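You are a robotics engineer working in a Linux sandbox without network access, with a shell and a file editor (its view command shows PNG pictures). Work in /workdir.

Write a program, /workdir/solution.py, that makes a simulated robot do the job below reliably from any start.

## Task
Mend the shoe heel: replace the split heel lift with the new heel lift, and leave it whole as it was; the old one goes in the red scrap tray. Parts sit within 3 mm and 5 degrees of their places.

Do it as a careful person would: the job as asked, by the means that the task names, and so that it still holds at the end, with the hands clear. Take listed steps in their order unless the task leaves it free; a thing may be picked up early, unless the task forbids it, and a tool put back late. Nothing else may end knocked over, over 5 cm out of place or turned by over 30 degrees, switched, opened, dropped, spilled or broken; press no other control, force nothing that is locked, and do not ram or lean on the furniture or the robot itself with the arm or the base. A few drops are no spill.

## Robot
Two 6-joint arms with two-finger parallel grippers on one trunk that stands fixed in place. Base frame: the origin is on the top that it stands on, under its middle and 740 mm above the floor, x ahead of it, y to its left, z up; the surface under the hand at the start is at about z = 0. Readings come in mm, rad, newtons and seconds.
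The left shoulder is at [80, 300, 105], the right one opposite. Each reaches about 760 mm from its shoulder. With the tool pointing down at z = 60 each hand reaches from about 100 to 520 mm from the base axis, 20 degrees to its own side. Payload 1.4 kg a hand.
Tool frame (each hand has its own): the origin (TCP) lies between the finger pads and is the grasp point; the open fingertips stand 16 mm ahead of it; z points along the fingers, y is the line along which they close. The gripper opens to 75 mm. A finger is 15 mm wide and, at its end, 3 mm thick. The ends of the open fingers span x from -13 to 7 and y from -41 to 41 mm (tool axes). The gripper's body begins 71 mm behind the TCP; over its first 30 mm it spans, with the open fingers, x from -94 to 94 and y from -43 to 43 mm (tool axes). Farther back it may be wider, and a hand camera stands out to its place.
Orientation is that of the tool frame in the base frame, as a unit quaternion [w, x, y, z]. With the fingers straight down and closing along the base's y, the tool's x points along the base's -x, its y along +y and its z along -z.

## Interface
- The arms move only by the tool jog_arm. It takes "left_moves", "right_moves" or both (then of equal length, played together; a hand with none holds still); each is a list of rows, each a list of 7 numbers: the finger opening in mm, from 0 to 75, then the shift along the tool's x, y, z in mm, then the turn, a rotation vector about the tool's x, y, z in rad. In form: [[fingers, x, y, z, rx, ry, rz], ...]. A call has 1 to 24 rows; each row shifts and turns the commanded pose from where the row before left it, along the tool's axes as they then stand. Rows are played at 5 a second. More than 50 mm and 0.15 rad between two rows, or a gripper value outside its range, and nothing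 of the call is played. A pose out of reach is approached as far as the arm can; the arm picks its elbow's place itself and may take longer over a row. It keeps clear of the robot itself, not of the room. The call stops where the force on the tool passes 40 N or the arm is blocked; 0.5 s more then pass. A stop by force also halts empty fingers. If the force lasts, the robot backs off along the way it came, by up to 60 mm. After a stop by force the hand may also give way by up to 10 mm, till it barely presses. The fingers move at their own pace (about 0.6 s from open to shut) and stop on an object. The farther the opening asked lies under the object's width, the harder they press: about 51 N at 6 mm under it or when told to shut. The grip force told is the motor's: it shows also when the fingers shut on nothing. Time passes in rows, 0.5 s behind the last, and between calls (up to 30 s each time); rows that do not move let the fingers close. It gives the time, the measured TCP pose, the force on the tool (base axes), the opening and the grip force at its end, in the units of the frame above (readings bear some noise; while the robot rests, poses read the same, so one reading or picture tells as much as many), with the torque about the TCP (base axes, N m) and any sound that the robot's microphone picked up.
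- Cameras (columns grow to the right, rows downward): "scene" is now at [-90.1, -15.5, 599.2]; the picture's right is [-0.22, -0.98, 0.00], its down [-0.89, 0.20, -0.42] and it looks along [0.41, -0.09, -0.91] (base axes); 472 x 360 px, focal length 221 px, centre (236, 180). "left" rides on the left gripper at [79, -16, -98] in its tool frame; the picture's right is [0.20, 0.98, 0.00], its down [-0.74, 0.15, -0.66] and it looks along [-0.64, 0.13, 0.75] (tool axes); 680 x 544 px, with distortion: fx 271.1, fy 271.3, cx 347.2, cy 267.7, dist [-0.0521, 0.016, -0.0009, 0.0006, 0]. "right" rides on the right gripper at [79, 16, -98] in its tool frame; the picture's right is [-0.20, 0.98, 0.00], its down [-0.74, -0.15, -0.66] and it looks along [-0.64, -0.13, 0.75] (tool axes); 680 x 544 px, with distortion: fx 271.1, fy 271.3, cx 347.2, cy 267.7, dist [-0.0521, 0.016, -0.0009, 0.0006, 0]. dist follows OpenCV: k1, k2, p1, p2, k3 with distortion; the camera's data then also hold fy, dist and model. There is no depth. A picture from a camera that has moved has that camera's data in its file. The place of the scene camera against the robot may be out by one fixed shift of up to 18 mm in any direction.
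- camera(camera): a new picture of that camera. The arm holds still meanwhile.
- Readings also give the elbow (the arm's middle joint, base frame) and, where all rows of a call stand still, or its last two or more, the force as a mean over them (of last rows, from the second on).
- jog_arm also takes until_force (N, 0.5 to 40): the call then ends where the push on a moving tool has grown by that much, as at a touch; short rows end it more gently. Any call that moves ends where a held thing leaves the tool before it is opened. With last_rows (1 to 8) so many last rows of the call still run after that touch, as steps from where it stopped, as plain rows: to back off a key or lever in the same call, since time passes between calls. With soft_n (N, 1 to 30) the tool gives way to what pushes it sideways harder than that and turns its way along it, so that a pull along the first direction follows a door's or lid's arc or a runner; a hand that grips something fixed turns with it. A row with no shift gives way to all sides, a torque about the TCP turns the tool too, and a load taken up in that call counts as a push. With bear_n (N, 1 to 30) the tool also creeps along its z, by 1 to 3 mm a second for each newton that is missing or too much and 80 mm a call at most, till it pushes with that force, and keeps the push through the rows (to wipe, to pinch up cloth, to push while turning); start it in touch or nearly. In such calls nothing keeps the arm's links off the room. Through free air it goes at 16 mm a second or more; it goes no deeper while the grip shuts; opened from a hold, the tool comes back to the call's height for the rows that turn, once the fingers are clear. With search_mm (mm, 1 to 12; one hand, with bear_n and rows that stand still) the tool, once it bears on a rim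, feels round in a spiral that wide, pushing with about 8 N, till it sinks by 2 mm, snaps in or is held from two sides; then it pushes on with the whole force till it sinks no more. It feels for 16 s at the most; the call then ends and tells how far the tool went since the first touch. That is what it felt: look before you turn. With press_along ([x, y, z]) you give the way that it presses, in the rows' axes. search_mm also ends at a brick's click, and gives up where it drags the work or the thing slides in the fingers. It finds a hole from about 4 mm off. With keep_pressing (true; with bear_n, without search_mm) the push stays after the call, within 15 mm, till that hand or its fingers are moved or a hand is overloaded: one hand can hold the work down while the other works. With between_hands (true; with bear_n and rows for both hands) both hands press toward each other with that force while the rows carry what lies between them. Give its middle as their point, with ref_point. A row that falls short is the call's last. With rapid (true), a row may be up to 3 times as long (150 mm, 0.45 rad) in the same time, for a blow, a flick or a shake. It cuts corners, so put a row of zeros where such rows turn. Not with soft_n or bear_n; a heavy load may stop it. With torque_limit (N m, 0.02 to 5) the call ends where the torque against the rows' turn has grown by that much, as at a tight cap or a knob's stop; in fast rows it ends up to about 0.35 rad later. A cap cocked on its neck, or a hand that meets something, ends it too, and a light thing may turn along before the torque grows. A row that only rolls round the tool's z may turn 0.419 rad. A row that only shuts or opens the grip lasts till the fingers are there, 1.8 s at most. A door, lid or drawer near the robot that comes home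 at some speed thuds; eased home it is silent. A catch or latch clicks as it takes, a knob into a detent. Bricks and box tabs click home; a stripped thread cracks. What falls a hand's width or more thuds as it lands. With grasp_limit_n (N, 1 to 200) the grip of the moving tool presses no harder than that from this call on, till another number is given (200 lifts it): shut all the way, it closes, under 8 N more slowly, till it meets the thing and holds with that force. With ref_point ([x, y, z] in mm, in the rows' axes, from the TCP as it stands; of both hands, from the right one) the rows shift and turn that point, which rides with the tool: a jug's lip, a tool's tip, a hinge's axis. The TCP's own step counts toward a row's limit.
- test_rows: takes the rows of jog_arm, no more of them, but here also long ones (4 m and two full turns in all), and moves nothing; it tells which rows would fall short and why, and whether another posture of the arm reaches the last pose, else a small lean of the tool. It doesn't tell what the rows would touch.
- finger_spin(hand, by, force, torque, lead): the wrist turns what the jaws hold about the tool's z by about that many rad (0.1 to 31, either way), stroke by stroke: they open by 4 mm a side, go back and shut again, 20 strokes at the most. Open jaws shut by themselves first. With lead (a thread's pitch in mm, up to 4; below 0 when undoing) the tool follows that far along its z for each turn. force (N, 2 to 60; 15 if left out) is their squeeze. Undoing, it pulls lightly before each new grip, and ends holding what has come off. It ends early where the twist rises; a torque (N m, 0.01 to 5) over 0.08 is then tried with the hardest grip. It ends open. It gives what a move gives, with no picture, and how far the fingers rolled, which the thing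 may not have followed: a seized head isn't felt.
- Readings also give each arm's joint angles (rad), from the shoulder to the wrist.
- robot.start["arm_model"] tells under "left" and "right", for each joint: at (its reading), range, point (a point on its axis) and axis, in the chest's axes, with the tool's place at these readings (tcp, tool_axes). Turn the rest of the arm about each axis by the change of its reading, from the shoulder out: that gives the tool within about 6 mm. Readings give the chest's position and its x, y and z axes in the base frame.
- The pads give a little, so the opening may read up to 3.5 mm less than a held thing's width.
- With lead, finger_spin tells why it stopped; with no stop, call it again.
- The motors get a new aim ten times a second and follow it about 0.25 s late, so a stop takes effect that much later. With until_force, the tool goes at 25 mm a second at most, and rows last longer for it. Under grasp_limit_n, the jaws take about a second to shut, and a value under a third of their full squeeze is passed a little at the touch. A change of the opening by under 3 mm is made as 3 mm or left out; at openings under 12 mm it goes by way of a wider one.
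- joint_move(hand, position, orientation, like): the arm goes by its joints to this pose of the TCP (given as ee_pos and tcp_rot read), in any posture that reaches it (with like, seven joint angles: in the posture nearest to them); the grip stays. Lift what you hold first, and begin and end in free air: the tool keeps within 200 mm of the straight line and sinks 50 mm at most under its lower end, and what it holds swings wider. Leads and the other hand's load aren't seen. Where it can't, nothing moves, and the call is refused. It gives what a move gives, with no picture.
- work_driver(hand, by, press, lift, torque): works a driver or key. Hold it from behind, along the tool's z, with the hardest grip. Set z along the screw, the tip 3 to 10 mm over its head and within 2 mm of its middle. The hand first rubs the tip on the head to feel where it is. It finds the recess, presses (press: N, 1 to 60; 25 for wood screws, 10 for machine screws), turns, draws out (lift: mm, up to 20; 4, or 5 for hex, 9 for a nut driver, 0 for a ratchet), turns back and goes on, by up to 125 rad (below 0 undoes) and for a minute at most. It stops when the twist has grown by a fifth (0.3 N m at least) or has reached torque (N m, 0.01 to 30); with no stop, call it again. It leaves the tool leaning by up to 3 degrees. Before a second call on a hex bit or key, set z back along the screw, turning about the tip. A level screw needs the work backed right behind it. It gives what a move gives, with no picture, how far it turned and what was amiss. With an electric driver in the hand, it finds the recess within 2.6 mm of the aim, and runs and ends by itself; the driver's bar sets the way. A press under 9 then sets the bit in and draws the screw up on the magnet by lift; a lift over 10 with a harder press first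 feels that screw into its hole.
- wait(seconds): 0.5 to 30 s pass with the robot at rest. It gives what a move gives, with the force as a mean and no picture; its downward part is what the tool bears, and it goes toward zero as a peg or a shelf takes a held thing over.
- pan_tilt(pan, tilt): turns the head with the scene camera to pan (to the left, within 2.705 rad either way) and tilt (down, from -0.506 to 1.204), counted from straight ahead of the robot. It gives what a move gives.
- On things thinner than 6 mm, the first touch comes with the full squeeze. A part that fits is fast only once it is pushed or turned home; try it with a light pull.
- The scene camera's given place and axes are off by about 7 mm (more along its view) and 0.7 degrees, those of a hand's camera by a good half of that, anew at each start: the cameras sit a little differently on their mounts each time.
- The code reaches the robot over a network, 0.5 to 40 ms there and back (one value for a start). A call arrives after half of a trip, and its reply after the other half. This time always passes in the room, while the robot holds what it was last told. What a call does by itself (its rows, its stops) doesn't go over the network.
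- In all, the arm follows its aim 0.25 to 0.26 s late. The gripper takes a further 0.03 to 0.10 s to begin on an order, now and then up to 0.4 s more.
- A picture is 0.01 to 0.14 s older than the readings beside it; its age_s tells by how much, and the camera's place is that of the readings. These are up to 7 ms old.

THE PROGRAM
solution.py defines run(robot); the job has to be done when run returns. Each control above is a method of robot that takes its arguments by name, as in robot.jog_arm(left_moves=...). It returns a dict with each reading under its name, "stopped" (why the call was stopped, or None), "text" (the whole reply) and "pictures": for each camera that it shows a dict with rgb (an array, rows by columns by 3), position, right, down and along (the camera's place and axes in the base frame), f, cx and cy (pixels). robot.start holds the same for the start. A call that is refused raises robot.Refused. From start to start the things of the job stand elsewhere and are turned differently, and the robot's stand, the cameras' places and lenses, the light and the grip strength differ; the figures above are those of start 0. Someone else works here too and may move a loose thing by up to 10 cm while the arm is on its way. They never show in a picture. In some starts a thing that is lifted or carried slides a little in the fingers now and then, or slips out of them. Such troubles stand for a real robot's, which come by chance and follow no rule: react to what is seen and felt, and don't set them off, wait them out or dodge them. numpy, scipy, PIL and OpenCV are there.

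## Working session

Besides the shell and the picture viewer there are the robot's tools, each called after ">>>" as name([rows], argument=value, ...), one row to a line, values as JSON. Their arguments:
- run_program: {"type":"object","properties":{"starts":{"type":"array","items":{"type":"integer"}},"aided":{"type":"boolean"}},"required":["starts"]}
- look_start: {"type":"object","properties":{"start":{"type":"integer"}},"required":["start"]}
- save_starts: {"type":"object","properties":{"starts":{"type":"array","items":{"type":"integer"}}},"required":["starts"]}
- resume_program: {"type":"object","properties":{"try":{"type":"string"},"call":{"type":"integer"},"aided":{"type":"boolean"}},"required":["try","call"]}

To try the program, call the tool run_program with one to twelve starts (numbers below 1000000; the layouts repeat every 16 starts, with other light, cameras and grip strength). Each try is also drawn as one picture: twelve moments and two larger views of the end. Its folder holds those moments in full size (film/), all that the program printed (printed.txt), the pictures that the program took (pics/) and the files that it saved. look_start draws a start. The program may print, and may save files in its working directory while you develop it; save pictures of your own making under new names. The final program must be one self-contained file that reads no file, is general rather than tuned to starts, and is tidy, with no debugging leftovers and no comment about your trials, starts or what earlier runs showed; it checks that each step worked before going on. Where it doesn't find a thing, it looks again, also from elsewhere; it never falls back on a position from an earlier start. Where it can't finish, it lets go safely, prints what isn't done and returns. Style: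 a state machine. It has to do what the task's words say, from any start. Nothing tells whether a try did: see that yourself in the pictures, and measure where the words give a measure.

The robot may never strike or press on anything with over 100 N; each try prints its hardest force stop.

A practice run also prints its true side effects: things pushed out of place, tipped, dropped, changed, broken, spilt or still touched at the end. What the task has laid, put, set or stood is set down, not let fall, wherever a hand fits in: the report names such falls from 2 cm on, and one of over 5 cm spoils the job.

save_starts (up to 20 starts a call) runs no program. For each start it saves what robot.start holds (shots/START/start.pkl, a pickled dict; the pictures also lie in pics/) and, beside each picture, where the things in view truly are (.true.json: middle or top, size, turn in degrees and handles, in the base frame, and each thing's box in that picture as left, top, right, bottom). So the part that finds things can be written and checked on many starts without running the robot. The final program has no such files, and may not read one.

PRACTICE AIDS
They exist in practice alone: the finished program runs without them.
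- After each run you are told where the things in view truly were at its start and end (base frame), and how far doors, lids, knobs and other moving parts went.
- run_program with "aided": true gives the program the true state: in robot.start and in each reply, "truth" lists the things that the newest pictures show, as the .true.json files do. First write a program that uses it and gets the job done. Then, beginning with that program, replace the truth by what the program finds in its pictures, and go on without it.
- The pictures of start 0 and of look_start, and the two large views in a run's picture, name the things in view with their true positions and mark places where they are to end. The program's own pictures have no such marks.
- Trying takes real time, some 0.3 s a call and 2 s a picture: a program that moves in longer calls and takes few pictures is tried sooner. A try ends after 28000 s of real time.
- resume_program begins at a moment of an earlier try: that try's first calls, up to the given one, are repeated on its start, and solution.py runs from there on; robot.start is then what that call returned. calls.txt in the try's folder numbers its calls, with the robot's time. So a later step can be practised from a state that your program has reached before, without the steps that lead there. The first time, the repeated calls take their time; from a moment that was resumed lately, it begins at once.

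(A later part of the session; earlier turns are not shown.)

>>> run_program(starts=[0,13], aided=true)

```text
start 0: the program ran to its end; ended at 36 s after 20 calls; force stops 0; side effects: none; picture: runs/010_start0/film.png
truly, at the start (base frame, mm): new heel lift middle [407.0, 247.0, 6.0], turned 49.0 degrees; sound heel lift middle [250.0, 71.0, 120.0], turned -90.0 degrees; rubber heel tip middle [250.0, 70.0, 132.0], turned -90.0 degrees; split heel lift middle [250.0, 71.0, 108.0], turned -90.0 degrees; red scrap tray top [320.0, -300.0, 4.0], turned -90.0 degrees; red scrap tray middle [320.0, -300.0, 15.0], turned -90.0 degrees; narrow heel lift middle [312.0, 350.0, 22.0], turned 0.0 degrees; lift board middle [310.0, 300.0, 8.0], turned -90.0 degrees; leaflet middle [608.0, 265.0, 133.0], turned -88.0 degrees; mended loafer middle [578.0, -387.0, 44.0], turned -82.0 degrees; mended loafer middle [682.0, -373.0, 44.0], turned -82.0 degrees
truly, at the end (base frame, mm): new heel lift middle [407.0, 247.0, 6.0], turned 49.0 degrees; sound heel lift middle [250.0, 71.0, 120.0], turned -90.0 degrees; rubber heel tip middle [250.0, 70.0, 132.0], turned -90.0 degrees; split heel lift middle [250.0, 71.0, 108.0], turned -90.0 degrees; lift board middle [310.0, 300.0, 8.0], turned -90.0 degrees; narrow heel lift middle [312.0, 350.0, 22.0], turned 0.0 degrees; red scrap tray middle [320.0, -300.0, 15.0], turned -90.0 degrees; leaflet middle [608.0, 265.0, 133.0], turned -88.0 degrees
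rest left err [-3.1 -0.2  5.9] lag [[-5.0, -20.0, -20.0, -22.0, -16.0, -15.0], [6.0, 20.0, 20.0, 22.0, 16.0, 15.0]] F [ 0.2 -0.8  0.4] None 4.7 []
rest right err [ 0.2 -0.3  4.2] lag [[-13.0, -20.0, -20.0, -22.0, -16.0, -15.0], [6.0, 20.0, 20.0, 22.0, 16.0, 15.0]] F [ 0.5  1.2 -0.5] None 9.4 []
new left err [-0.1 -1.7 -3.2] lag [[-5.0, -20.0, -25.0, -22.0, -16.0, -15.0], [6.0, 17.0, 20.0, 27.0, 16.0, 15.0]] F [-2.9  0.6 -3.1] None 16.9 []
heel left err [-0.3  1.4  1.4] lag [[-5.0, -20.0, -24.0, -24.0, -19.0, -31.0], [7.0, 20.0, 20.0, 27.0, 16.0, 15.0]] F [-1.5  2.4 -2.1] None 21.4 []
again left err [ 0.6 -0.1  0.4] lag [[-5.0, -20.0, -24.0, -25.0, -17.0, -19.0], [8.0, 20.0, 21.0, 27.0, 16.0, 15.0]] F [-0.5 -0.6  1.2] None 22.2 []
again left err [0.2 1.  0.4] lag [[-5.0, -20.0, -24.0, -25.0, -17.0, -19.0], [10.0, 20.0, 21.0, 27.0, 16.0, 19.0]] F [ 2.6 -1.2  1.3] None 22.9 []
tray right err [-0.7  2.1 -2.7] lag [[-13.0, -20.0, -20.0, -22.0, -7.0, -9.0], [5.0, 15.0, 17.0, 22.0, 16.0, 15.0]] F [ 0.3 -0.3  0.6] None 31.9 []
heel right err [ 7.2 -0.2 -2.5] lag [[-6.0, -20.0, -12.0, -22.0, -20.0, -23.0], [5.0, 6.0, 17.0, 24.0, 16.0, 15.0]] F [-0.8 -3.4 -3.1] None 35.7 []

start 13: the program ran to its end; ended at 36 s after 20 calls; force stops 0; side effects: none; picture: runs/010_start13/film.png
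truly, at the start (base frame, mm): new heel lift middle [326.0, 24.0, 12.0], turned 56.0 degrees; sound heel lift middle [250.0, 71.0, 120.0], turned -90.0 degrees; rubber heel tip middle [250.0, 70.0, 132.0], turned -90.0 degrees; split heel lift middle [250.0, 71.0, 108.0], turned -90.0 degrees; red scrap tray top [320.0, -300.0, 4.0], turned -90.0 degrees; narrow heel lift middle [312.0, 350.0, 22.0], turned 0.0 degrees; red scrap tray middle [320.0, -300.0, 15.0], turned -90.0 degrees; lift board middle [310.0, 300.0, 8.0], turned -90.0 degrees; leaflet middle [543.0, 341.0, 133.0], turned -88.0 degrees; mended loafer middle [578.0, -387.0, 44.0], turned -82.0 degrees; mended loafer middle [682.0, -373.0, 44.0], turned -82.0 degrees
truly, at the end (base frame, mm): new heel lift middle [326.0, 24.0, 12.0], turned 56.0 degrees; sound heel lift middle [250.0, 71.0, 120.0], turned -90.0 degrees; rubber heel tip middle [250.0, 70.0, 132.0], turned -90.0 degrees; split heel lift middle [250.0, 71.0, 108.0], turned -90.0 degrees; narrow heel lift middle [312.0, 350.0, 22.0], turned 0.0 degrees; lift board middle [310.0, 300.0, 8.0], turned -90.0 degrees; red scrap tray middle [320.0, -300.0, 15.0], turned -90.0 degrees; leaflet middle [543.0, 341.0, 133.0], turned -88.0 degrees
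rest left err [0.4 6.9 1.2] lag [[-5.0, -20.0, -20.0, -22.0, -16.0, -15.0], [6.0, 20.0, 20.0, 22.0, 16.0, 15.0]] F [0.6 0.1 1.1] None 4.7 []
rest right err [ 1.  -4.1  2.9] lag [[-12.0, -20.0, -20.0, -22.0, -16.0, -15.0], [6.0, 20.0, 20.0, 22.0, 16.0, 15.0]] F [ 0.7 -1.7  1.9] None 9.3 []
new left err [ 0.9 -1.  -1.7] lag [[-5.0, -20.0, -23.0, -17.0, -16.0, -15.0], [6.0, 18.0, 20.0, 22.0, 16.0, 15.0]] F [-1.2  2.7 -3. ] None 17.6 []
heel left err [ 0.2  2.7 -1.2] lag [[-5.0, -20.0, -25.0, -20.0, -22.0, -27.0], [8.0, 17.0, 20.0, 22.0, 16.0, 15.0]] F [-1.1  2.6 -2.9] None 21.2 []
again left err [ 0.6 -0.1  0.4] lag [[-5.0, -21.0, -22.0, -22.0, -19.0, -15.0], [10.0, 17.0, 20.0, 22.0, 16.0, 15.0]] F [-0.5  1.  -1.7] None 21.9 []
again left err [-1.4 -0.8 -0.8] lag [[-5.0, -23.0, -22.0, -23.0, -19.0, -15.0], [6.0, 17.0, 20.0, 22.0, 16.0, 15.0]] F [ 2.4 -1.9  2.4] None 22.7 []
tray right err [-2.   1.6 -1.1] lag [[-12.0, -20.0, -20.0, -29.0, -11.0, -15.0], [6.0, 16.0, 20.0, 22.0, 16.0, 15.0]] F [0.3 1.1 1.3] None 31.8 []
heel right err [ 3.1 -0.2 -0.1] lag [[-8.0, -20.0, -20.0, -29.0, -17.0, -29.0], [6.0, 16.0, 20.0, 27.0, 16.0, 15.0]] F [-3.4 -3.4 -3.6] None 35.6 []
```

```bash
cd /workdir; ls runs/010_start13 runs/010_start13/pics; cat mont.py; python3 mont.py runs/010_start13/pics/0{06,08}_scene.png runs/010_start13/pics/*_left.png runs/010_start13/pics/*_right.png -o tmp/m.png -c 3 2>&1 | tail -3
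```

```text
runs/010_start13:
calls.txt
film
film.png
pics
printed.txt
solution.py
truth0.json
truth1.json
truth2.json

runs/010_start13/pics:
000_left.json
000_left.png
000_right.json
000_right.png
000_scene.json
000_scene.png
008_scene.json
008_scene.png
010_scene.json
010_scene.png
013_left.json
013_left.png
015_left.json
015_left.png
023_right.json
023_right.png
026_right.json
026_right.png
import sys
from PIL import Image, ImageDraw
def mont(files,out,cols=3,scale=1,crop=None,rot=0):
    ims=[]
    for f in files:
        im=Image.open(f).convert('RGB')
        if crop: im=im.crop(crop)
        if rot: im=im.rotate(rot,expand=True)
        im=im.resize((int(im.width*scale),int(im.height*scale)),Image.LANCZOS)
        ImageDraw.Draw(im).text((3,3),'/'.join(f.split('/')[-3:]).replace('pics/',''),fill=(0,255,0))
        ims.append(im)
    w=max(i.width for i in ims);h=max(i.height for i in ims)
    W=Image.new('RGB',(w*min(cols,len(ims)),h*((len(ims)+cols-1)//cols)))
    for k,i in enumerate(ims): W.paste(i,((k%cols)*w,(k//cols)*h))
    W.save(out)
if __name__=='__main__':
    import argparse
    a=argparse.ArgumentParser();a.add_argument('f',nargs='+');a.add_argument('-o',default='tmp/m.png');a.add_argument('-c',type=int,default=3);a.add_argument('-s',type=float,default=1);a.add_argument('-b');a.add_argument('-r',type=int,default=0)
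    a=a.parse_args(); mont(a.f,a.o,a.c,a.s,tuple(map(int,a.b.split(','))) if a.b else None,a.r)
    fp = builtins.open(filename, "rb")
FileNotFoundError: [Errno 2] No such file or directory: 'runs/010_start13/pics/006_scene.png'
```

>>> run_program(starts=[1,2,3,4,5,6,7,8,9,10,11,12], aided=true)

```text
start 1: the program ran to its end; ended at 34 s after 19 calls; force stops 0; side effects: none; picture: runs/011_start1/film.png
truly, at the start (base frame, mm): new heel lift middle [216.0, 308.0, 6.0], turned 168.0 degrees; sound heel lift middle [250.0, 171.0, 120.0], turned -90.0 degrees; rubber heel tip middle [250.0, 170.0, 132.0], turned -90.0 degrees; split heel lift middle [250.0, 171.0, 108.0], turned -90.0 degrees; red scrap tray top [320.0, -200.0, 4.0], turned -90.0 degrees; red scrap tray middle [320.0, -200.0, 15.0], turned -90.0 degrees; mended loafer middle [578.0, -287.0, 44.0], turned -82.0 degrees; lift board middle [310.0, 400.0, 8.0], turned -90.0 degrees; narrow heel lift middle [312.0, 450.0, 22.0], turned 0.0 degrees; leaflet middle [520.0, 474.0, 133.0], turned -99.0 degrees; mended loafer middle [682.0, -273.0, 44.0], turned -82.0 degrees
truly, at the end (base frame, mm): new heel lift middle [216.0, 308.0, 6.0], turned 168.0 degrees; sound heel lift middle [250.0, 171.0, 120.0], turned -90.0 degrees; rubber heel tip middle [250.0, 170.0, 132.0], turned -90.0 degrees; split heel lift middle [250.0, 171.0, 108.0], turned -90.0 degrees; narrow heel lift middle [312.0, 450.0, 22.0], turned 0.0 degrees; lift board middle [310.0, 400.0, 8.0], turned -90.0 degrees; red scrap tray middle [320.0, -200.0, 15.0], turned -90.0 degrees; leaflet middle [520.0, 474.0, 133.0], turned -99.0 degrees
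rest left err [-3.5 -0.   0.8] lag [[-2.0, -20.0, -20.0, -22.0, -16.0, -15.0], [6.0, 20.0, 20.0, 22.0, 16.0, 15.0]] F [ 1.7 -0.8  0. ] None 5.1 []
rest right err [-1.4 -1.9  3.6] lag [[-7.0, -20.0, -20.0, -22.0, -16.0, -15.0], [6.0, 20.0, 20.0, 22.0, 16.0, 15.0]] F [ 0.6 -1.5  1.5] None 9.8 []
new left err [-2.2 -0.7 -2.3] lag [[-2.0, -20.0, -20.0, -26.0, -16.0, -15.0], [6.0, 13.0, 17.0, 22.0, 16.0, 15.0]] F [-0.5  0.   1.3] None 15.9 []
heel left err [ 1.5 -0.7 -0.1] lag [[-2.0, -20.0, -20.0, -20.0, -21.0, -26.0], [4.0, 13.0, 17.0, 22.0, 16.0, 15.0]] F [1.2 1.2 0.6] None 20.2 []
again left err [ 1.  -0.8 -0.1] lag [[-1.0, -20.0, -20.0, -20.0, -19.0, -22.0], [4.0, 13.0, 17.0, 24.0, 16.0, 15.0]] F [ 1.  -0.6 -0.1] None 20.9 []
again left err [-0.7  1.2 -0. ] lag [[-1.0, -21.0, -20.0, -20.0, -19.0, -22.0], [4.0, 13.0, 17.0, 20.0, 15.0, 15.0]] F [1.4 0.4 0.1] None 21.8 []
tray right err [-2.9  2.7 -0.8] lag [[-7.0, -20.0, -24.0, -23.0, -7.0, -15.0], [3.0, 21.0, 20.0, 22.0, 16.0, 9.0]] F [-2.1 -0.8 -0.9] None 30.7 []
heel right err [ 2.2 -0.9 -2.9] lag [[-7.0, -20.0, -33.0, -18.0, -18.0, -18.0], [3.0, 22.0, 20.0, 22.0, 16.0, 9.0]] F [-2.3 -3.7 -2.8] None 34.4 []

start 2: the program ran to its end; ended at 34 s after 20 calls; force stops 0; side effects: none; picture: runs/011_start2/film.png
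truly, at the start (base frame, mm): new heel lift middle [195.0, 198.0, 6.0], turned 155.0 degrees; sound heel lift middle [250.0, 71.0, 120.0], turned -90.0 degrees; rubber heel tip middle [250.0, 70.0, 132.0], turned -90.0 degrees; split heel lift middle [250.0, 71.0, 108.0], turned -90.0 degrees; red scrap tray top [320.0, -300.0, 4.0], turned -90.0 degrees; red scrap tray middle [320.0, -300.0, 15.0], turned -90.0 degrees; narrow heel lift middle [312.0, 350.0, 22.0], turned 0.0 degrees; lift board middle [310.0, 300.0, 8.0], turned -90.0 degrees; leaflet middle [607.0, 388.0, 133.0], turned -104.0 degrees; mended loafer middle [578.0, -387.0, 44.0], turned -82.0 degrees; mended loafer middle [682.0, -373.0, 44.0], turned -82.0 degrees
truly, at the end (base frame, mm): new heel lift middle [195.0, 198.0, 6.0], turned 155.0 degrees; sound heel lift middle [250.0, 71.0, 120.0], turned -90.0 degrees; rubber heel tip middle [250.0, 70.0, 132.0], turned -90.0 degrees; split heel lift middle [250.0, 71.0, 108.0], turned -90.0 degrees; lift board middle [310.0, 300.0, 8.0], turned -90.0 degrees; narrow heel lift middle [312.0, 350.0, 22.0], turned 0.0 degrees; red scrap tray middle [320.0, -300.0, 15.0], turned -90.0 degrees
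rest left err [0.9 0.5 4.3] lag [[-13.0, -20.0, -20.0, -22.0, -16.0, -15.0], [6.0, 20.0, 20.0, 22.0, 16.0, 15.0]] F [0.1 0.7 1. ] None 4.7 []
rest right err [-2.4  3.5  0.7] lag [[-7.0, -20.0, -20.0, -22.0, -16.0, -15.0], [6.0, 20.0, 20.0, 22.0, 16.0, 15.0]] F [1.1 1.1 0. ] None 9.4 []
new left err [-0.8  1.   0.4] lag [[-13.0, -15.0, -20.0, -22.0, -16.0, -15.0], [6.0, 20.0, 17.0, 22.0, 16.0, 15.0]] F [ 0.1 -1.4  0.6] None 16.9 []
heel left err [-0.5  2.2 -2.3] lag [[-13.0, -15.0, -30.0, -18.0, -19.0, -28.0], [8.0, 23.0, 17.0, 22.0, 16.0, 15.0]] F [-1.9  2.4 -1.7] None 19.9 []
again left err [ 1.5 -1.   0.5] lag [[-13.0, -15.0, -26.0, -18.0, -15.0, -19.0], [11.0, 21.0, 17.0, 22.0, 16.0, 15.0]] F [-1.5  2.2 -2. ] None 20.7 []
again left err [-1.8  1.  -3.2] lag [[-13.0, -14.0, -26.0, -18.0, -15.0, -19.0], [9.0, 21.0, 8.0, 22.0, 16.0, 15.0]] F [ 2.1 -1.1  1.7] None 21.4 []
tray right err [-0.5  0.8 -1.7] lag [[-7.0, -20.0, -20.0, -22.0, -11.0, 1.0], [5.0, 18.0, 18.0, 22.0, 16.0, 15.0]] F [-0.1 -2.5  1.1] None 30.5 []
heel right err [-1.1 -2.2 -3.1] lag [[-8.0, -20.0, -38.0, -22.0, -18.0, -25.0], [5.0, 24.0, 18.0, 31.0, 16.0, 15.0]] F [-2.1 -2.2 -1.7] None 34.1 []

start 3: the program ran to its end; ended at 34 s after 20 calls; force stops 0; side effects: none; picture: runs/011_start3/film.png
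truly, at the start (base frame, mm): new heel lift middle [187.0, 155.0, 6.0], turned -6.0 degrees; sound heel lift middle [250.0, 71.0, 120.0], turned -90.0 degrees; rubber heel tip middle [250.0, 70.0, 132.0], turned -90.0 degrees; split heel lift middle [250.0, 71.0, 108.0], turned -90.0 degrees; red scrap tray top [320.0, -300.0, 4.0], turned -90.0 degrees; red scrap tray middle [320.0, -300.0, 15.0], turned -90.0 degrees; narrow heel lift middle [312.0, 350.0, 22.0], turned 0.0 degrees; lift board middle [310.0, 300.0, 8.0], turned -90.0 degrees; leaflet middle [588.0, 236.0, 133.0], turned -81.0 degrees; mended loafer middle [578.0, -387.0, 44.0], turned -82.0 degrees; mended loafer middle [682.0, -373.0, 44.0], turned -82.0 degrees
truly, at the end (base frame, mm): new heel lift middle [187.0, 155.0, 6.0], turned -6.0 degrees; sound heel lift middle [250.0, 71.0, 120.0], turned -90.0 degrees; rubber heel tip middle [250.0, 70.0, 132.0], turned -90.0 degrees; split heel lift middle [250.0, 71.0, 108.0], turned -90.0 degrees; lift board middle [310.0, 300.0, 8.0], turned -90.0 degrees; narrow heel lift middle [312.0, 350.0, 22.0], turned 0.0 degrees; leaflet middle [588.0, 236.0, 133.0], turned -81.0 degrees; red scrap tray middle [320.0, -300.0, 15.0], turned -90.0 degrees
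rest left err [0.8 3.5 3.6] lag [[-10.0, -20.0, -20.0, -22.0, -16.0, -15.0], [6.0, 20.0, 20.0, 22.0, 16.0, 15.0]] F [0.9 1.3 0.5] None 4.7 []
rest right err [-0.6 -1.1  4.6] lag [[-10.0, -20.0, -20.0, -22.0, -16.0, -15.0], [6.0, 20.0, 20.0, 22.0, 16.0, 15.0]] F [0.  0.2 0.4] None 9.4 []
new left err [-2.1 -0.   0.6] lag [[-10.0, -21.0, -20.0, -22.0, -16.0, -15.0], [6.0, 20.0, 22.0, 16.0, 16.0, 15.0]] F [ 1.3 -1.2  2.4] None 17.0 []
heel left err [ 0.3  1.8 -1.7] lag [[-10.0, -21.0, -25.0, -20.0, -23.0, -29.0], [7.0, 20.0, 22.0, 16.0, 16.0, 15.0]] F [-1.9  2.4 -1.4] None 19.8 []
again left err [ 0.4  0.3 -0.2] lag [[-10.0, -21.0, -28.0, -20.0, -21.0, -18.0], [8.0, 20.0, 22.0, 19.0, 16.0, 15.0]] F [-0.8  1.6 -2.3] None 20.6 []
again left err [0.9 0.1 1.6] lag [[-10.0, -21.0, -27.0, -20.0, -21.0, -18.0], [8.0, 23.0, 22.0, 19.0, 14.0, 18.0]] F [-1.1  1.7 -1.8] None 21.3 []
tray right err [ 0.5  2.1 -2.2] lag [[-10.0, -20.0, -20.0, -19.0, -9.0, -13.0], [5.0, 16.0, 17.0, 22.0, 16.0, 15.0]] F [-0.1 -0.1  0.8] None 30.4 []
heel right err [ 1.9 -2.3 -1.2] lag [[-8.0, -20.0, -29.0, -19.0, -18.0, -19.0], [5.0, 20.0, 17.0, 26.0, 16.0, 15.0]] F [-2.3 -2.9 -2. ] None 34.2 []

start 4: the program ran to its end; ended at 34 s after 20 calls; force stops 0; side effects: none; picture: runs/011_start4/film.png
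truly, at the start (base frame, mm): new heel lift middle [184.0, 164.0, 6.0], turned -144.0 degrees; sound heel lift middle [250.0, 71.0, 120.0], turned -90.0 degrees; rubber heel tip middle [250.0, 70.0, 132.0], turned -90.0 degrees; split heel lift middle [250.0, 71.0, 108.0], turned -90.0 degrees; red scrap tray top [320.0, -300.0, 4.0], turned -90.0 degrees; red scrap tray middle [320.0, -300.0, 15.0], turned -90.0 degrees; narrow heel lift middle [312.0, 350.0, 22.0], turned 0.0 degrees; lift board middle [310.0, 300.0, 8.0], turned -90.0 degrees; leaflet middle [585.0, 238.0, 133.0], turned -94.0 degrees; mended loafer middle [578.0, -387.0, 44.0], turned -82.0 degrees; mended loafer middle [682.0, -373.0, 44.0], turned -82.0 degrees
truly, at the end (base frame, mm): new heel lift middle [184.0, 164.0, 6.0], turned -144.0 degrees; sound heel lift middle [250.0, 71.0, 120.0], turned -90.0 degrees; rubber heel tip middle [250.0, 70.0, 132.0], turned -90.0 degrees; split heel lift middle [250.0, 71.0, 108.0], turned -90.0 degrees; narrow heel lift middle [312.0, 350.0, 22.0], turned 0.0 degrees; lift board middle [310.0, 300.0, 8.0], turned -90.0 degrees; leaflet middle [585.0, 238.0, 133.0], turned -94.0 degrees; red scrap tray middle [320.0, -300.0, 15.0], turned -90.0 degrees
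rest left err [-1.   7.1  1.5] lag [[-8.0, -20.0, -20.0, -22.0, -16.0, -15.0], [6.0, 20.0, 20.0, 22.0, 16.0, 15.0]] F [1.4 2.6 1.6] None 4.7 []
rest right err [-1.1 -3.4  2. ] lag [[-2.0, -20.0, -20.0, -22.0, -16.0, -15.0], [6.0, 20.0, 20.0, 22.0, 16.0, 15.0]] F [ 0.2 -0.4  1.7] None 9.4 []
new left err [-1.7  0.9  1.9] lag [[-8.0, -19.0, -20.0, -22.0, -16.0, -15.0], [6.0, 20.0, 24.0, 14.0, 16.0, 15.0]] F [ 2.1 -1.9  2.1] None 17.0 []
heel left err [ 2.2 -0.2 -1.5] lag [[-8.0, -19.0, -18.0, -20.0, -18.0, -24.0], [9.0, 14.0, 24.0, 14.0, 16.0, 15.0]] F [-1.1  2.4 -2.5] None 19.8 []
again left err [-0.1  0.6 -3.5] lag [[-8.0, -22.0, -18.0, -20.0, -16.0, -17.0], [11.0, 14.0, 18.0, 15.0, 16.0, 15.0]] F [ 0.8 -1.1  1.1] None 20.6 []
again left err [ 0.3  1.  -2.6] lag [[-8.0, -26.0, -20.0, -20.0, -16.0, -17.0], [11.0, 14.0, 18.0, 15.0, 14.0, 17.0]] F [ 0.6  0.5 -1.5] None 21.3 []
tray right err [ 0.3  1.1 -1.5] lag [[-2.0, -20.0, -20.0, -22.0, -12.0, -14.0], [6.0, 15.0, 20.0, 22.0, 16.0, 15.0]] F [-0.5  0.6  0.9] None 30.3 []
heel right err [-2.1  0.3  1.2] lag [[-7.0, -20.0, -25.0, -22.0, -16.0, -24.0], [6.0, 21.0, 20.0, 26.0, 16.0, 15.0]] F [-2.5 -4.  -3. ] None 34.1 []

start 5: the program ran to its end; ended at 34 s after 20 calls; force stops 0; side effects: none; picture: runs/011_start5/film.png
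truly, at the start (base frame, mm): new heel lift middle [246.0, 182.0, 16.0], turned 16.0 degrees; sound heel lift middle [150.0, 21.0, 120.0], turned -90.0 degrees; rubber heel tip middle [150.0, 20.0, 132.0], turned -90.0 degrees; split heel lift middle [150.0, 21.0, 108.0], turned -90.0 degrees; red scrap tray top [220.0, -350.0, 4.0], turned -90.0 degrees; narrow heel lift middle [196.0, 294.0, 22.0], turned 6.0 degrees; lift board middle [199.0, 245.0, 8.0], turned -84.0 degrees; leaflet middle [475.0, 347.0, 133.0], turned -96.0 degrees; mended loafer middle [478.0, -437.0, 44.0], turned -82.0 degrees; red scrap tray middle [220.0, -350.0, 15.0], turned -90.0 degrees; mended loafer middle [582.0, -423.0, 44.0], turned -82.0 degrees
truly, at the end (base frame, mm): new heel lift middle [246.0, 182.0, 16.0], turned 16.0 degrees; sound heel lift middle [150.0, 21.0, 120.0], turned -90.0 degrees; rubber heel tip middle [150.0, 20.0, 132.0], turned -90.0 degrees; split heel lift middle [150.0, 21.0, 108.0], turned -90.0 degrees; red scrap tray top [220.0, -350.0, 4.0], turned -90.0 degrees; narrow heel lift middle [196.0, 294.0, 22.0], turned 6.0 degrees; lift board middle [199.0, 245.0, 8.0], turned -84.0 degrees; red scrap tray middle [220.0, -350.0, 15.0], turned -90.0 degrees; leaflet middle [475.0, 347.0, 133.0], turned -96.0 degrees
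rest left err [1.9 8.5 1.2] lag [[-3.0, -20.0, -20.0, -22.0, -16.0, -15.0], [6.0, 20.0, 20.0, 22.0, 16.0, 15.0]] F [0.4 1.9 1.4] None 4.3 []
rest right err [-2.2 -2.1  2.7] lag [[-7.0, -20.0, -20.0, -22.0, -16.0, -15.0], [6.0, 20.0, 20.0, 22.0, 16.0, 15.0]] F [ 0.6 -1.5  1.4] None 9.0 []
new left err [-2.8 -1.5 -1.9] lag [[-3.0, -20.0, -20.0, -23.0, -16.0, -15.0], [6.0, 17.0, 16.0, 22.0, 16.0, 15.0]] F [0.1 0.4 0.6] None 16.5 []
heel left err [-0.3  1.3 -2.8] lag [[-3.0, -20.0, -33.0, -15.0, -24.0, -29.0], [3.0, 22.0, 16.0, 22.0, 16.0, 15.0]] F [-0.9  2.8 -2.3] None 19.7 []
again left err [ 0.8 -1.9  1.7] lag [[-3.0, -20.0, -26.0, -15.0, -23.0, -21.0], [3.0, 19.0, 16.0, 21.0, 16.0, 15.0]] F [-1.1  2.  -1.9] None 20.5 []
again left err [-0.9 -0.5  1.4] lag [[-3.0, -22.0, -26.0, -15.0, -23.0, -21.0], [3.0, 19.0, 22.0, 21.0, 16.0, 11.0]] F [ 1.3 -1.7  2.9] None 21.2 []
tray right err [-1.3  2.2  1.2] lag [[-7.0, -19.0, -20.0, -30.0, -10.0, -15.0], [8.0, 20.0, 23.0, 22.0, 16.0, 4.0]] F [ 1.3 -0.4  1.1] None 29.7 []
heel right err [ 2.1  2.5 -3.3] lag [[-5.0, -19.0, -25.0, -18.0, -14.0, -23.0], [8.0, 16.0, 23.0, 22.0, 16.0, 4.0]] F [-0.5 -3.5 -2. ] None 33.6 []

start 6: the program ran to its end; ended at 35 s after 20 calls; force stops 0; side effects: none; picture: runs/011_start6/film.png
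truly, at the start (base frame, mm): new heel lift middle [371.0, 175.0, 10.0], turned 174.0 degrees; sound heel lift middle [200.0, 21.0, 120.0], turned -90.0 degrees; rubber heel tip middle [200.0, 20.0, 132.0], turned -90.0 degrees; split heel lift middle [200.0, 21.0, 108.0], turned -90.0 degrees; red scrap tray top [270.0, -350.0, 4.0], turned -90.0 degrees; red scrap tray middle [270.0, -350.0, 15.0], turned -90.0 degrees; narrow heel lift middle [252.0, 200.0, 22.0], turned 36.0 degrees; leaflet middle [569.0, 178.0, 133.0], turned -82.0 degrees; lift board middle [281.0, 159.0, 8.0], turned -54.0 degrees; mended loafer middle [528.0, -437.0, 44.0], turned -82.0 degrees; mended loafer middle [632.0, -423.0, 44.0], turned -82.0 degrees
truly, at the end (base frame, mm): new heel lift middle [371.0, 175.0, 10.0], turned 174.0 degrees; sound heel lift middle [200.0, 21.0, 120.0], turned -90.0 degrees; rubber heel tip middle [200.0, 20.0, 132.0], turned -90.0 degrees; split heel lift middle [200.0, 21.0, 108.0], turned -90.0 degrees; red scrap tray top [270.0, -350.0, 4.0], turned -90.0 degrees; lift board middle [281.0, 159.0, 8.0], turned -54.0 degrees; narrow heel lift middle [252.0, 200.0, 22.0], turned 36.0 degrees; red scrap tray middle [270.0, -350.0, 15.0], turned -90.0 degrees; leaflet middle [569.0, 178.0, 133.0], turned -82.0 degrees
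rest left err [-4.6 -3.8 -0.1] lag [[-1.0, -20.0, -20.0, -22.0, -16.0, -15.0], [6.0, 20.0, 20.0, 22.0, 16.0, 15.0]] F [-0.9 -2.  -1. ] None 4.7 []
rest right err [ 1.9 -0.3  4.3] lag [[-16.0, -20.0, -20.0, -22.0, -16.0, -15.0], [6.0, 20.0, 20.0, 22.0, 16.0, 15.0]] F [-0.1  0.6  0.8] None 9.4 []
new left err [-8.4 -1.5 -1.6] lag [[-1.0, -20.0, -26.0, -22.0, -16.0, -15.0], [6.0, 18.0, 20.0, 7.0, 16.0, 15.0]] F [-2.5  1.9 -2.3] None 17.1 []
heel left err [ 0.5 -1.6 -0.5] lag [[-1.0, -20.0, -21.0, -22.0, -20.0, -23.0], [4.0, 12.0, 20.0, 7.0, 16.0, 15.0]] F [-1.2  2.2 -1.9] None 21.1 []
again left err [ 0.9 -0.4 -1.4] lag [[-1.0, -25.0, -21.0, -22.0, -20.0, -12.0], [4.0, 12.0, 21.0, 7.0, 16.0, 15.0]] F [ 0.7 -3.4  1.4] None 21.9 []
again left err [-0.5  1.6 -1.9] lag [[-1.0, -24.0, -21.0, -22.0, -20.0, -12.0], [4.0, 12.0, 15.0, 7.0, 16.0, 17.0]] F [ 1.3 -1.9  2.2] None 22.8 []
tray right err [ 0.4  1.3 -2.9] lag [[-16.0, -20.0, -20.0, -23.0, -11.0, -14.0], [5.0, 10.0, 20.0, 22.0, 16.0, 15.0]] F [ 0.4 -0.4  1.6] None 31.5 []
heel right err [ 4.3 -1.8 -0.7] lag [[-8.0, -20.0, -25.0, -16.0, -19.0, -31.0], [5.0, 12.0, 20.0, 22.0, 16.0, 15.0]] F [-1.4 -1.9 -2.1] None 35.3 []

start 7: the program ran to its end; ended at 33 s after 19 calls; force stops 0; side effects: none; picture: runs/011_start7/film.png
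truly, at the start (base frame, mm): new heel lift middle [261.0, 258.0, 6.0], turned -68.0 degrees; sound heel lift middle [200.0, 71.0, 120.0], turned -90.0 degrees; rubber heel tip middle [200.0, 70.0, 132.0], turned -90.0 degrees; split heel lift middle [200.0, 71.0, 108.0], turned -90.0 degrees; red scrap tray top [270.0, -300.0, 4.0], turned -90.0 degrees; leaflet middle [541.0, 242.0, 133.0], turned -87.0 degrees; red scrap tray middle [270.0, -300.0, 15.0], turned -90.0 degrees; mended loafer middle [528.0, -387.0, 44.0], turned -82.0 degrees; narrow heel lift middle [239.0, 384.0, 22.0], turned -33.0 degrees; lift board middle [211.0, 343.0, 8.0], turned -123.0 degrees; mended loafer middle [632.0, -373.0, 44.0], turned -82.0 degrees
truly, at the end (base frame, mm): new heel lift middle [261.0, 258.0, 6.0], turned -68.0 degrees; sound heel lift middle [200.0, 71.0, 120.0], turned -90.0 degrees; rubber heel tip middle [200.0, 70.0, 132.0], turned -90.0 degrees; split heel lift middle [200.0, 71.0, 108.0], turned -90.0 degrees; narrow heel lift middle [239.0, 384.0, 22.0], turned -33.0 degrees; lift board middle [211.0, 343.0, 8.0], turned -123.0 degrees; leaflet middle [541.0, 242.0, 133.0], turned -87.0 degrees; red scrap tray middle [270.0, -300.0, 15.0], turned -90.0 degrees
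rest left err [-0.8 -2.9  1.5] lag [[-6.0, -20.0, -20.0, -22.0, -16.0, -15.0], [6.0, 20.0, 20.0, 22.0, 16.0, 15.0]] F [ 0.2 -1.  -0.2] None 4.7 []
rest right err [-2.9  6.6 -2.9] lag [[-6.0, -20.0, -20.0, -22.0, -16.0, -15.0], [6.0, 20.0, 20.0, 22.0, 16.0, 15.0]] F [ 0.5  1.6 -1.5] None 9.4 []
new left err [-3.1 -0.2 -3. ] lag [[-6.0, -20.0, -20.0, -25.0, -16.0, -15.0], [6.0, 14.0, 14.0, 22.0, 16.0, 15.0]] F [0.6 0.3 1.7] None 16.1 []
heel left err [-1.5  0.2 -1.4] lag [[-6.0, -20.0, -24.0, -23.0, -24.0, -35.0], [1.0, 15.0, 14.0, 22.0, 16.0, 15.0]] F [-1.6  2.5 -1.8] None 19.7 []
again left err [ 0.2 -0.7  1. ] lag [[-9.0, -20.0, -23.0, -23.0, -25.0, -26.0], [1.0, 15.0, 14.0, 22.0, 16.0, 15.0]] F [-1.7  1.  -1.7] None 20.5 []
again left err [-0.4  0.3  0.3] lag [[-9.0, -20.0, -23.0, -23.0, -25.0, -26.0], [1.0, 15.0, 14.0, 22.0, 16.0, 15.0]] F [-0.2 -0.4  1.5] None 21.2 []
tray right err [-1.7  1.5 -0.1] lag [[-6.0, -18.0, -20.0, -25.0, -9.0, 3.0], [3.0, 20.0, 18.0, 22.0, 16.0, 15.0]] F [ 2.4 -0.8  1.9] None 29.5 []
heel right err [ 0.3 -0.1 -4.4] lag [[-6.0, -18.0, -25.0, -25.0, -18.0, -21.0], [3.0, 15.0, 18.0, 25.0, 16.0, 15.0]] F [-1.3 -2.7 -3.4] None 33.1 []

start 8: the program ran to its end; ended at 34 s after 19 calls; force stops 0; side effects: none; picture: runs/011_start8/film.png
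truly, at the start (base frame, mm): new heel lift middle [171.0, 220.0, 12.0], turned 117.0 degrees; sound heel lift middle [250.0, 171.0, 120.0], turned -90.0 degrees; rubber heel tip middle [250.0, 170.0, 132.0], turned -90.0 degrees; split heel lift middle [250.0, 171.0, 108.0], turned -90.0 degrees; red scrap tray top [320.0, -200.0, 4.0], turned -90.0 degrees; leaflet middle [551.0, 323.0, 133.0], turned -109.0 degrees; red scrap tray middle [320.0, -200.0, 15.0], turned -90.0 degrees; lift board middle [310.0, 400.0, 8.0], turned -90.0 degrees; mended loafer middle [578.0, -287.0, 44.0], turned -82.0 degrees; narrow heel lift middle [312.0, 450.0, 22.0], turned 0.0 degrees; mended loafer middle [682.0, -273.0, 44.0], turned -82.0 degrees
truly, at the end (base frame, mm): new heel lift middle [171.0, 220.0, 12.0], turned 117.0 degrees; sound heel lift middle [250.0, 171.0, 120.0], turned -90.0 degrees; rubber heel tip middle [250.0, 170.0, 132.0], turned -90.0 degrees; split heel lift middle [250.0, 171.0, 108.0], turned -90.0 degrees; narrow heel lift middle [312.0, 450.0, 22.0], turned 0.0 degrees; lift board middle [310.0, 400.0, 8.0], turned -90.0 degrees; leaflet middle [551.0, 323.0, 133.0], turned -109.0 degrees; red scrap tray middle [320.0, -200.0, 15.0], turned -90.0 degrees
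rest left err [2.3 2.9 2.5] lag [[-11.0, -20.0, -20.0, -22.0, -16.0, -15.0], [6.0, 20.0, 20.0, 22.0, 16.0, 15.0]] F [0.7 1.8 0.8] None 4.7 []
rest right err [-0.2  3.4  3.8] lag [[-10.0, -20.0, -20.0, -22.0, -16.0, -15.0], [6.0, 20.0, 20.0, 22.0, 16.0, 15.0]] F [ 0.4  2.  -0.2] None 9.3 []
new left err [-0.4  0.2  0.2] lag [[-11.0, -17.0, -20.0, -22.0, -16.0, -15.0], [6.0, 20.0, 19.0, 23.0, 16.0, 15.0]] F [ 0.3 -0.4  2.8] None 16.5 []
heel left err [ 1.4  0.7 -1.2] lag [[-11.0, -17.0, -20.0, -21.0, -20.0, -30.0], [9.0, 14.0, 20.0, 23.0, 16.0, 15.0]] F [0.2 0.2 1.2] None 19.6 []
again left err [-0.   0.5 -3. ] lag [[-11.0, -19.0, -20.0, -21.0, -16.0, -19.0], [12.0, 14.0, 13.0, 23.0, 16.0, 15.0]] F [ 2.1 -1.2  1.3] None 20.4 []
again left err [-0.4  0.4 -0.8] lag [[-11.0, -20.0, -21.0, -21.0, -16.0, -19.0], [13.0, 14.0, 13.0, 21.0, 17.0, 20.0]] F [ 0.6  0.8 -1.2] None 21.1 []
tray right err [-0.3  3.6 -0.8] lag [[-10.0, -20.0, -19.0, -21.0, -7.0, -7.0], [2.0, 17.0, 20.0, 22.0, 16.0, 15.0]] F [-1.9 -2.  -2.5] None 30.0 []
heel right err [ 3.1 -1.1  0. ] lag [[-9.0, -20.0, -11.0, -25.0, -20.0, -18.0], [2.0, 13.0, 20.0, 22.0, 16.0, 15.0]] F [-1.6 -3.3 -3. ] None 33.6 []

start 9: the program ran to its end; ended at 34 s after 19 calls; force stops 0; side effects: none; picture: runs/011_start9/film.png
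truly, at the start (base frame, mm): new heel lift middle [215.0, 220.0, 6.0], turned -91.0 degrees; sound heel lift middle [250.0, 21.0, 120.0], turned -90.0 degrees; rubber heel tip middle [250.0, 20.0, 132.0], turned -90.0 degrees; split heel lift middle [250.0, 21.0, 108.0], turned -90.0 degrees; red scrap tray top [320.0, -350.0, 4.0], turned -90.0 degrees; narrow heel lift middle [312.0, 300.0, 22.0], turned 0.0 degrees; lift board middle [310.0, 250.0, 8.0], turned -90.0 degrees; red scrap tray middle [320.0, -350.0, 15.0], turned -90.0 degrees; leaflet middle [635.0, 338.0, 133.0], turned -87.0 degrees; mended loafer middle [578.0, -437.0, 44.0], turned -82.0 degrees; mended loafer middle [682.0, -423.0, 44.0], turned -82.0 degrees
truly, at the end (base frame, mm): new heel lift middle [215.0, 220.0, 6.0], turned -91.0 degrees; sound heel lift middle [250.0, 21.0, 120.0], turned -90.0 degrees; rubber heel tip middle [250.0, 20.0, 132.0], turned -90.0 degrees; split heel lift middle [250.0, 21.0, 108.0], turned -90.0 degrees; lift board middle [310.0, 250.0, 8.0], turned -90.0 degrees; narrow heel lift middle [312.0, 300.0, 22.0], turned 0.0 degrees; red scrap tray middle [320.0, -350.0, 15.0], turned -90.0 degrees
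rest left err [-2.9 -2.3  0.6] lag [[-5.0, -20.0, -20.0, -22.0, -16.0, -15.0], [6.0, 20.0, 20.0, 22.0, 16.0, 15.0]] F [-0.3 -0.5  0.1] None 4.9 []
rest right err [-1.4 -2.3 -0.4] lag [[-1.0, -20.0, -20.0, -22.0, -16.0, -15.0], [6.0, 20.0, 20.0, 22.0, 16.0, 15.0]] F [ 0.3 -1.7  1.7] None 9.6 []
new left err [-3.   0.3 -1.3] lag [[-5.0, -20.0, -20.0, -26.0, -16.0, -15.0], [6.0, 19.0, 16.0, 22.0, 16.0, 15.0]] F [1.2 0.2 2.3] None 16.8 []
heel left err [-2.6 -2.5 -2.1] lag [[-5.0, -20.0, -29.0, -15.0, -18.0, -30.0], [-1.0, 22.0, 16.0, 22.0, 16.0, 15.0]] F [-1.5  2.1 -1.7] None 20.2 []
again left err [ 2.1 -1.7  2.1] lag [[-3.0, -20.0, -23.0, -15.0, -16.0, -20.0], [-1.0, 21.0, 16.0, 24.0, 16.0, 15.0]] F [-1.1  2.8 -1.9] None 21.0 []
again left err [0.7 1.5 0.8] lag [[-3.0, -20.0, -23.0, -15.0, -16.0, -20.0], [0.0, 21.0, 17.0, 20.0, 14.0, 22.0]] F [ 0.2 -1.   1.9] None 21.7 []
tray right err [ -9.1   5.4 -10.2] lag [[-1.0, -20.0, -20.0, -24.0, -16.0, -15.0], [2.0, 19.0, -8.0, 22.0, 19.0, -8.0]] F [-2.9 -0.2 -0.9] None 29.6 []
heel right err [ 1.5  1.  -1.2] lag [[-0.0, -20.0, -13.0, -24.0, -22.0, -30.0], [2.0, 11.0, -8.0, 21.0, 19.0, -8.0]] F [-0.9 -2.7 -2.1] None 33.5 []

start 10: the program ran to its end; ended at 35 s after 20 calls; force stops 0; side effects: none; picture: runs/011_start10/film.png
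truly, at the start (base frame, mm): new heel lift middle [403.0, 280.0, 6.0], turned -179.0 degrees; sound heel lift middle [250.0, 71.0, 120.0], turned -90.0 degrees; rubber heel tip middle [250.0, 70.0, 132.0], turned -90.0 degrees; split heel lift middle [250.0, 71.0, 108.0], turned -90.0 degrees; red scrap tray top [320.0, -300.0, 4.0], turned -90.0 degrees; red scrap tray middle [320.0, -300.0, 15.0], turned -90.0 degrees; narrow heel lift middle [312.0, 350.0, 22.0], turned 0.0 degrees; lift board middle [310.0, 300.0, 8.0], turned -90.0 degrees; leaflet middle [568.0, 348.0, 133.0], turned -96.0 degrees; mended loafer middle [578.0, -387.0, 44.0], turned -82.0 degrees; mended loafer middle [682.0, -373.0, 44.0], turned -82.0 degrees
truly, at the end (base frame, mm): new heel lift middle [403.0, 280.0, 6.0], turned -179.0 degrees; sound heel lift middle [250.0, 71.0, 120.0], turned -90.0 degrees; rubber heel tip middle [250.0, 70.0, 132.0], turned -90.0 degrees; split heel lift middle [250.0, 71.0, 108.0], turned -90.0 degrees; lift board middle [310.0, 300.0, 8.0], turned -90.0 degrees; narrow heel lift middle [312.0, 350.0, 22.0], turned 0.0 degrees; red scrap tray middle [320.0, -300.0, 15.0], turned -90.0 degrees; leaflet middle [568.0, 348.0, 133.0], turned -96.0 degrees
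rest left err [-0.3  0.3  3.8] lag [[-11.0, -20.0, -20.0, -22.0, -16.0, -15.0], [6.0, 20.0, 20.0, 22.0, 16.0, 15.0]] F [-0.2 -0.4 -0.3] None 4.7 []
rest right err [-1.6  3.3  0.8] lag [[-8.0, -20.0, -20.0, -22.0, -16.0, -15.0], [6.0, 20.0, 20.0, 22.0, 16.0, 15.0]] F [-0.5  0.5 -1.4] None 9.4 []
new left err [ 0.   0.5 -1.8] lag [[-11.0, -20.0, -21.0, -22.0, -16.0, -15.0], [6.0, 16.0, 20.0, 22.0, 16.0, 15.0]] F [-3.6  2.  -1.4] None 16.3 []
heel left err [ 0.4  2.7 -1.1] lag [[-11.0, -20.0, -27.0, -20.0, -18.0, -26.0], [11.0, 20.0, 20.0, 22.0, 16.0, 15.0]] F [-2.4  2.4 -2. ] None 20.8 []
again left err [0.9 0.7 0. ] lag [[-11.0, -20.0, -30.0, -20.0, -16.0, -13.0], [13.0, 22.0, 20.0, 24.0, 16.0, 15.0]] F [-1.1  2.2 -1.7] None 21.5 []
again left err [ 0.4 -0.1 -0.4] lag [[-11.0, -20.0, -28.0, -20.0, -16.0, -13.0], [13.0, 20.0, 20.0, 22.0, 16.0, 20.0]] F [-1.6  3.3 -2.4] None 22.3 []
tray right err [-0.3 -3.  -1.3] lag [[-8.0, -20.0, -20.0, -20.0, -8.0, 1.0], [16.0, 19.0, 17.0, 22.0, 16.0, 15.0]] F [-0.7  0.1  0.7] None 31.5 []
heel right err [ 2.5 -2.9 -3. ] lag [[-3.0, -20.0, -37.0, -20.0, -16.0, -19.0], [16.0, 25.0, 17.0, 32.0, 16.0, 15.0]] F [-1.9 -3.3 -3.3] None 35.3 []

start 11: the program ran to its end; ended at 35 s after 20 calls; force stops 0; side effects: none; picture: runs/011_start11/film.png
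truly, at the start (base frame, mm): new heel lift middle [343.0, 168.0, 11.0], turned -6.0 degrees; sound heel lift middle [250.0, 71.0, 120.0], turned -90.0 degrees; rubber heel tip middle [250.0, 70.0, 132.0], turned -90.0 degrees; split heel lift middle [250.0, 71.0, 108.0], turned -90.0 degrees; red scrap tray top [320.0, -300.0, 4.0], turned -90.0 degrees; red scrap tray middle [320.0, -300.0, 15.0], turned -90.0 degrees; narrow heel lift middle [307.0, 344.0, 22.0], turned -6.0 degrees; lift board middle [300.0, 294.0, 8.0], turned -96.0 degrees; leaflet middle [550.0, 328.0, 133.0], turned -86.0 degrees; mended loafer middle [578.0, -387.0, 44.0], turned -82.0 degrees; mended loafer middle [682.0, -373.0, 44.0], turned -82.0 degrees
truly, at the end (base frame, mm): new heel lift middle [343.0, 168.0, 11.0], turned -6.0 degrees; sound heel lift middle [250.0, 71.0, 120.0], turned -90.0 degrees; rubber heel tip middle [250.0, 70.0, 132.0], turned -90.0 degrees; split heel lift middle [250.0, 71.0, 108.0], turned -90.0 degrees; lift board middle [300.0, 294.0, 8.0], turned -96.0 degrees; narrow heel lift middle [307.0, 344.0, 22.0], turned -6.0 degrees; red scrap tray middle [320.0, -300.0, 15.0], turned -90.0 degrees; leaflet middle [550.0, 328.0, 133.0], turned -86.0 degrees
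rest left err [-1.9  1.9  1.2] lag [[-6.0, -20.0, -20.0, -22.0, -16.0, -15.0], [6.0, 20.0, 20.0, 22.0, 16.0, 15.0]] F [0.3 1.  0.9] None 4.7 []
rest right err [4.1 1.6 2.8] lag [[-16.0, -20.0, -20.0, -22.0, -16.0, -15.0], [6.0, 20.0, 20.0, 22.0, 16.0, 15.0]] F [ 0.  -0.1  0.1] None 9.4 []
new left err [ 1.9 -3.1 -0.5] lag [[-6.0, -20.0, -23.0, -22.0, -16.0, -15.0], [6.0, 21.0, 20.0, 22.0, 16.0, 15.0]] F [-1.2  0.9 -2.4] None 16.9 []
heel left err [-1.4  1.6 -1.2] lag [[-6.0, -20.0, -29.0, -21.0, -21.0, -30.0], [5.0, 24.0, 20.0, 22.0, 16.0, 15.0]] F [-2.1  2.  -1.1] None 20.7 []
again left err [ 1.4 -0.8  0.7] lag [[-3.0, -20.0, -27.0, -21.0, -16.0, -20.0], [5.0, 23.0, 20.0, 22.0, 16.0, 15.0]] F [-1.  2. -1.] None 21.5 []
again left err [-1.4  0.5 -1.5] lag [[-3.0, -20.0, -27.0, -21.0, -16.0, -20.0], [3.0, 23.0, 16.0, 22.0, 16.0, 14.0]] F [ 0.3 -0.1  1.1] None 22.3 []
tray right err [ 0.1  1.3 -5.9] lag [[-16.0, -20.0, -20.0, -18.0, -16.0, -11.0], [4.0, 9.0, 14.0, 22.0, 19.0, 15.0]] F [-1.   0.3  0.8] None 31.3 []
heel right err [ 3.5 -3.8  1.1] lag [[-9.0, -20.0, -25.0, -18.0, -22.0, -23.0], [4.0, 14.0, 14.0, 23.0, 19.0, 15.0]] F [-2.6 -2.7 -3. ] None 35.2 []

start 12: the program ran to its end; ended at 35 s after 20 calls; force stops 0; side effects: none; picture: runs/011_start12/film.png
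truly, at the start (base frame, mm): new heel lift middle [248.0, 52.0, 6.0], turned 112.0 degrees; sound heel lift middle [200.0, -29.0, 120.0], turned -90.0 degrees; rubber heel tip middle [200.0, -30.0, 132.0], turned -90.0 degrees; split heel lift middle [200.0, -29.0, 108.0], turned -90.0 degrees; red scrap tray top [270.0, -400.0, 4.0], turned -90.0 degrees; leaflet middle [526.0, 205.0, 133.0], turned -95.0 degrees; narrow heel lift middle [262.0, 250.0, 22.0], turned 0.0 degrees; lift board middle [260.0, 200.0, 8.0], turned -90.0 degrees; red scrap tray middle [270.0, -400.0, 15.0], turned -90.0 degrees; mended loafer middle [528.0, -487.0, 44.0], turned -82.0 degrees; mended loafer middle [632.0, -473.0, 44.0], turned -82.0 degrees
truly, at the end (base frame, mm): new heel lift middle [248.0, 52.0, 6.0], turned 112.0 degrees; sound heel lift middle [200.0, -29.0, 120.0], turned -90.0 degrees; rubber heel tip middle [200.0, -30.0, 132.0], turned -90.0 degrees; split heel lift middle [200.0, -29.0, 108.0], turned -90.0 degrees; red scrap tray top [270.0, -400.0, 4.0], turned -90.0 degrees; lift board middle [260.0, 200.0, 8.0], turned -90.0 degrees; narrow heel lift middle [262.0, 250.0, 22.0], turned 0.0 degrees; red scrap tray middle [270.0, -400.0, 15.0], turned -90.0 degrees; leaflet middle [526.0, 205.0, 133.0], turned -95.0 degrees
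rest left err [-4.3 -3.  -2.4] lag [[-2.0, -20.0, -20.0, -22.0, -16.0, -15.0], [6.0, 20.0, 20.0, 22.0, 16.0, 15.0]] F [-0.4 -2.2 -1.3] None 4.7 []
rest right err [-0.1 -2.   2.9] lag [[-9.0, -20.0, -20.0, -22.0, -16.0, -15.0], [6.0, 20.0, 20.0, 22.0, 16.0, 15.0]] F [0.2 0.2 0. ] None 9.3 []
new left err [-4.8 -6.1 -2.8] lag [[-2.0, -20.0, -21.0, -18.0, -16.0, -15.0], [6.0, 14.0, 20.0, 22.0, 16.0, 15.0]] F [-0.9  0.5 -2.5] None 17.6 []
heel left err [-6.9  2.8 -2.8] lag [[-2.0, -20.0, -44.0, -11.0, -22.0, -34.0], [-5.0, 26.0, 20.0, 22.0, 16.0, 15.0]] F [-0.7  1.9 -2. ] None 20.6 []
again left err [-2.6 -4.1  2.9] lag [[-10.0, -20.0, -41.0, -11.0, -20.0, -24.0], [-5.0, 29.0, 20.0, 28.0, 16.0, 15.0]] F [-1.8  3.2 -1.8] None 21.5 []
again left err [-2.   1.2 -6. ] lag [[-13.0, -20.0, -41.0, -11.0, -20.0, -24.0], [-5.0, 25.0, 10.0, 29.0, 15.0, 17.0]] F [ 0.  -0.1  0.7] None 22.3 []
tray right err [-2.6  0.9 -2. ] lag [[-9.0, -20.0, -20.0, -28.0, -11.0, -15.0], [10.0, 16.0, 18.0, 22.0, 16.0, 16.0]] F [ 0.6 -0.7  1.2] None 30.6 []
heel right err [ 1.9 -0.8 -1. ] lag [[-5.0, -20.0, -20.0, -27.0, -17.0, -30.0], [10.0, 14.0, 18.0, 22.0, 16.0, 16.0]] F [-1.3 -0.6 -2.2] None 34.8 []
```

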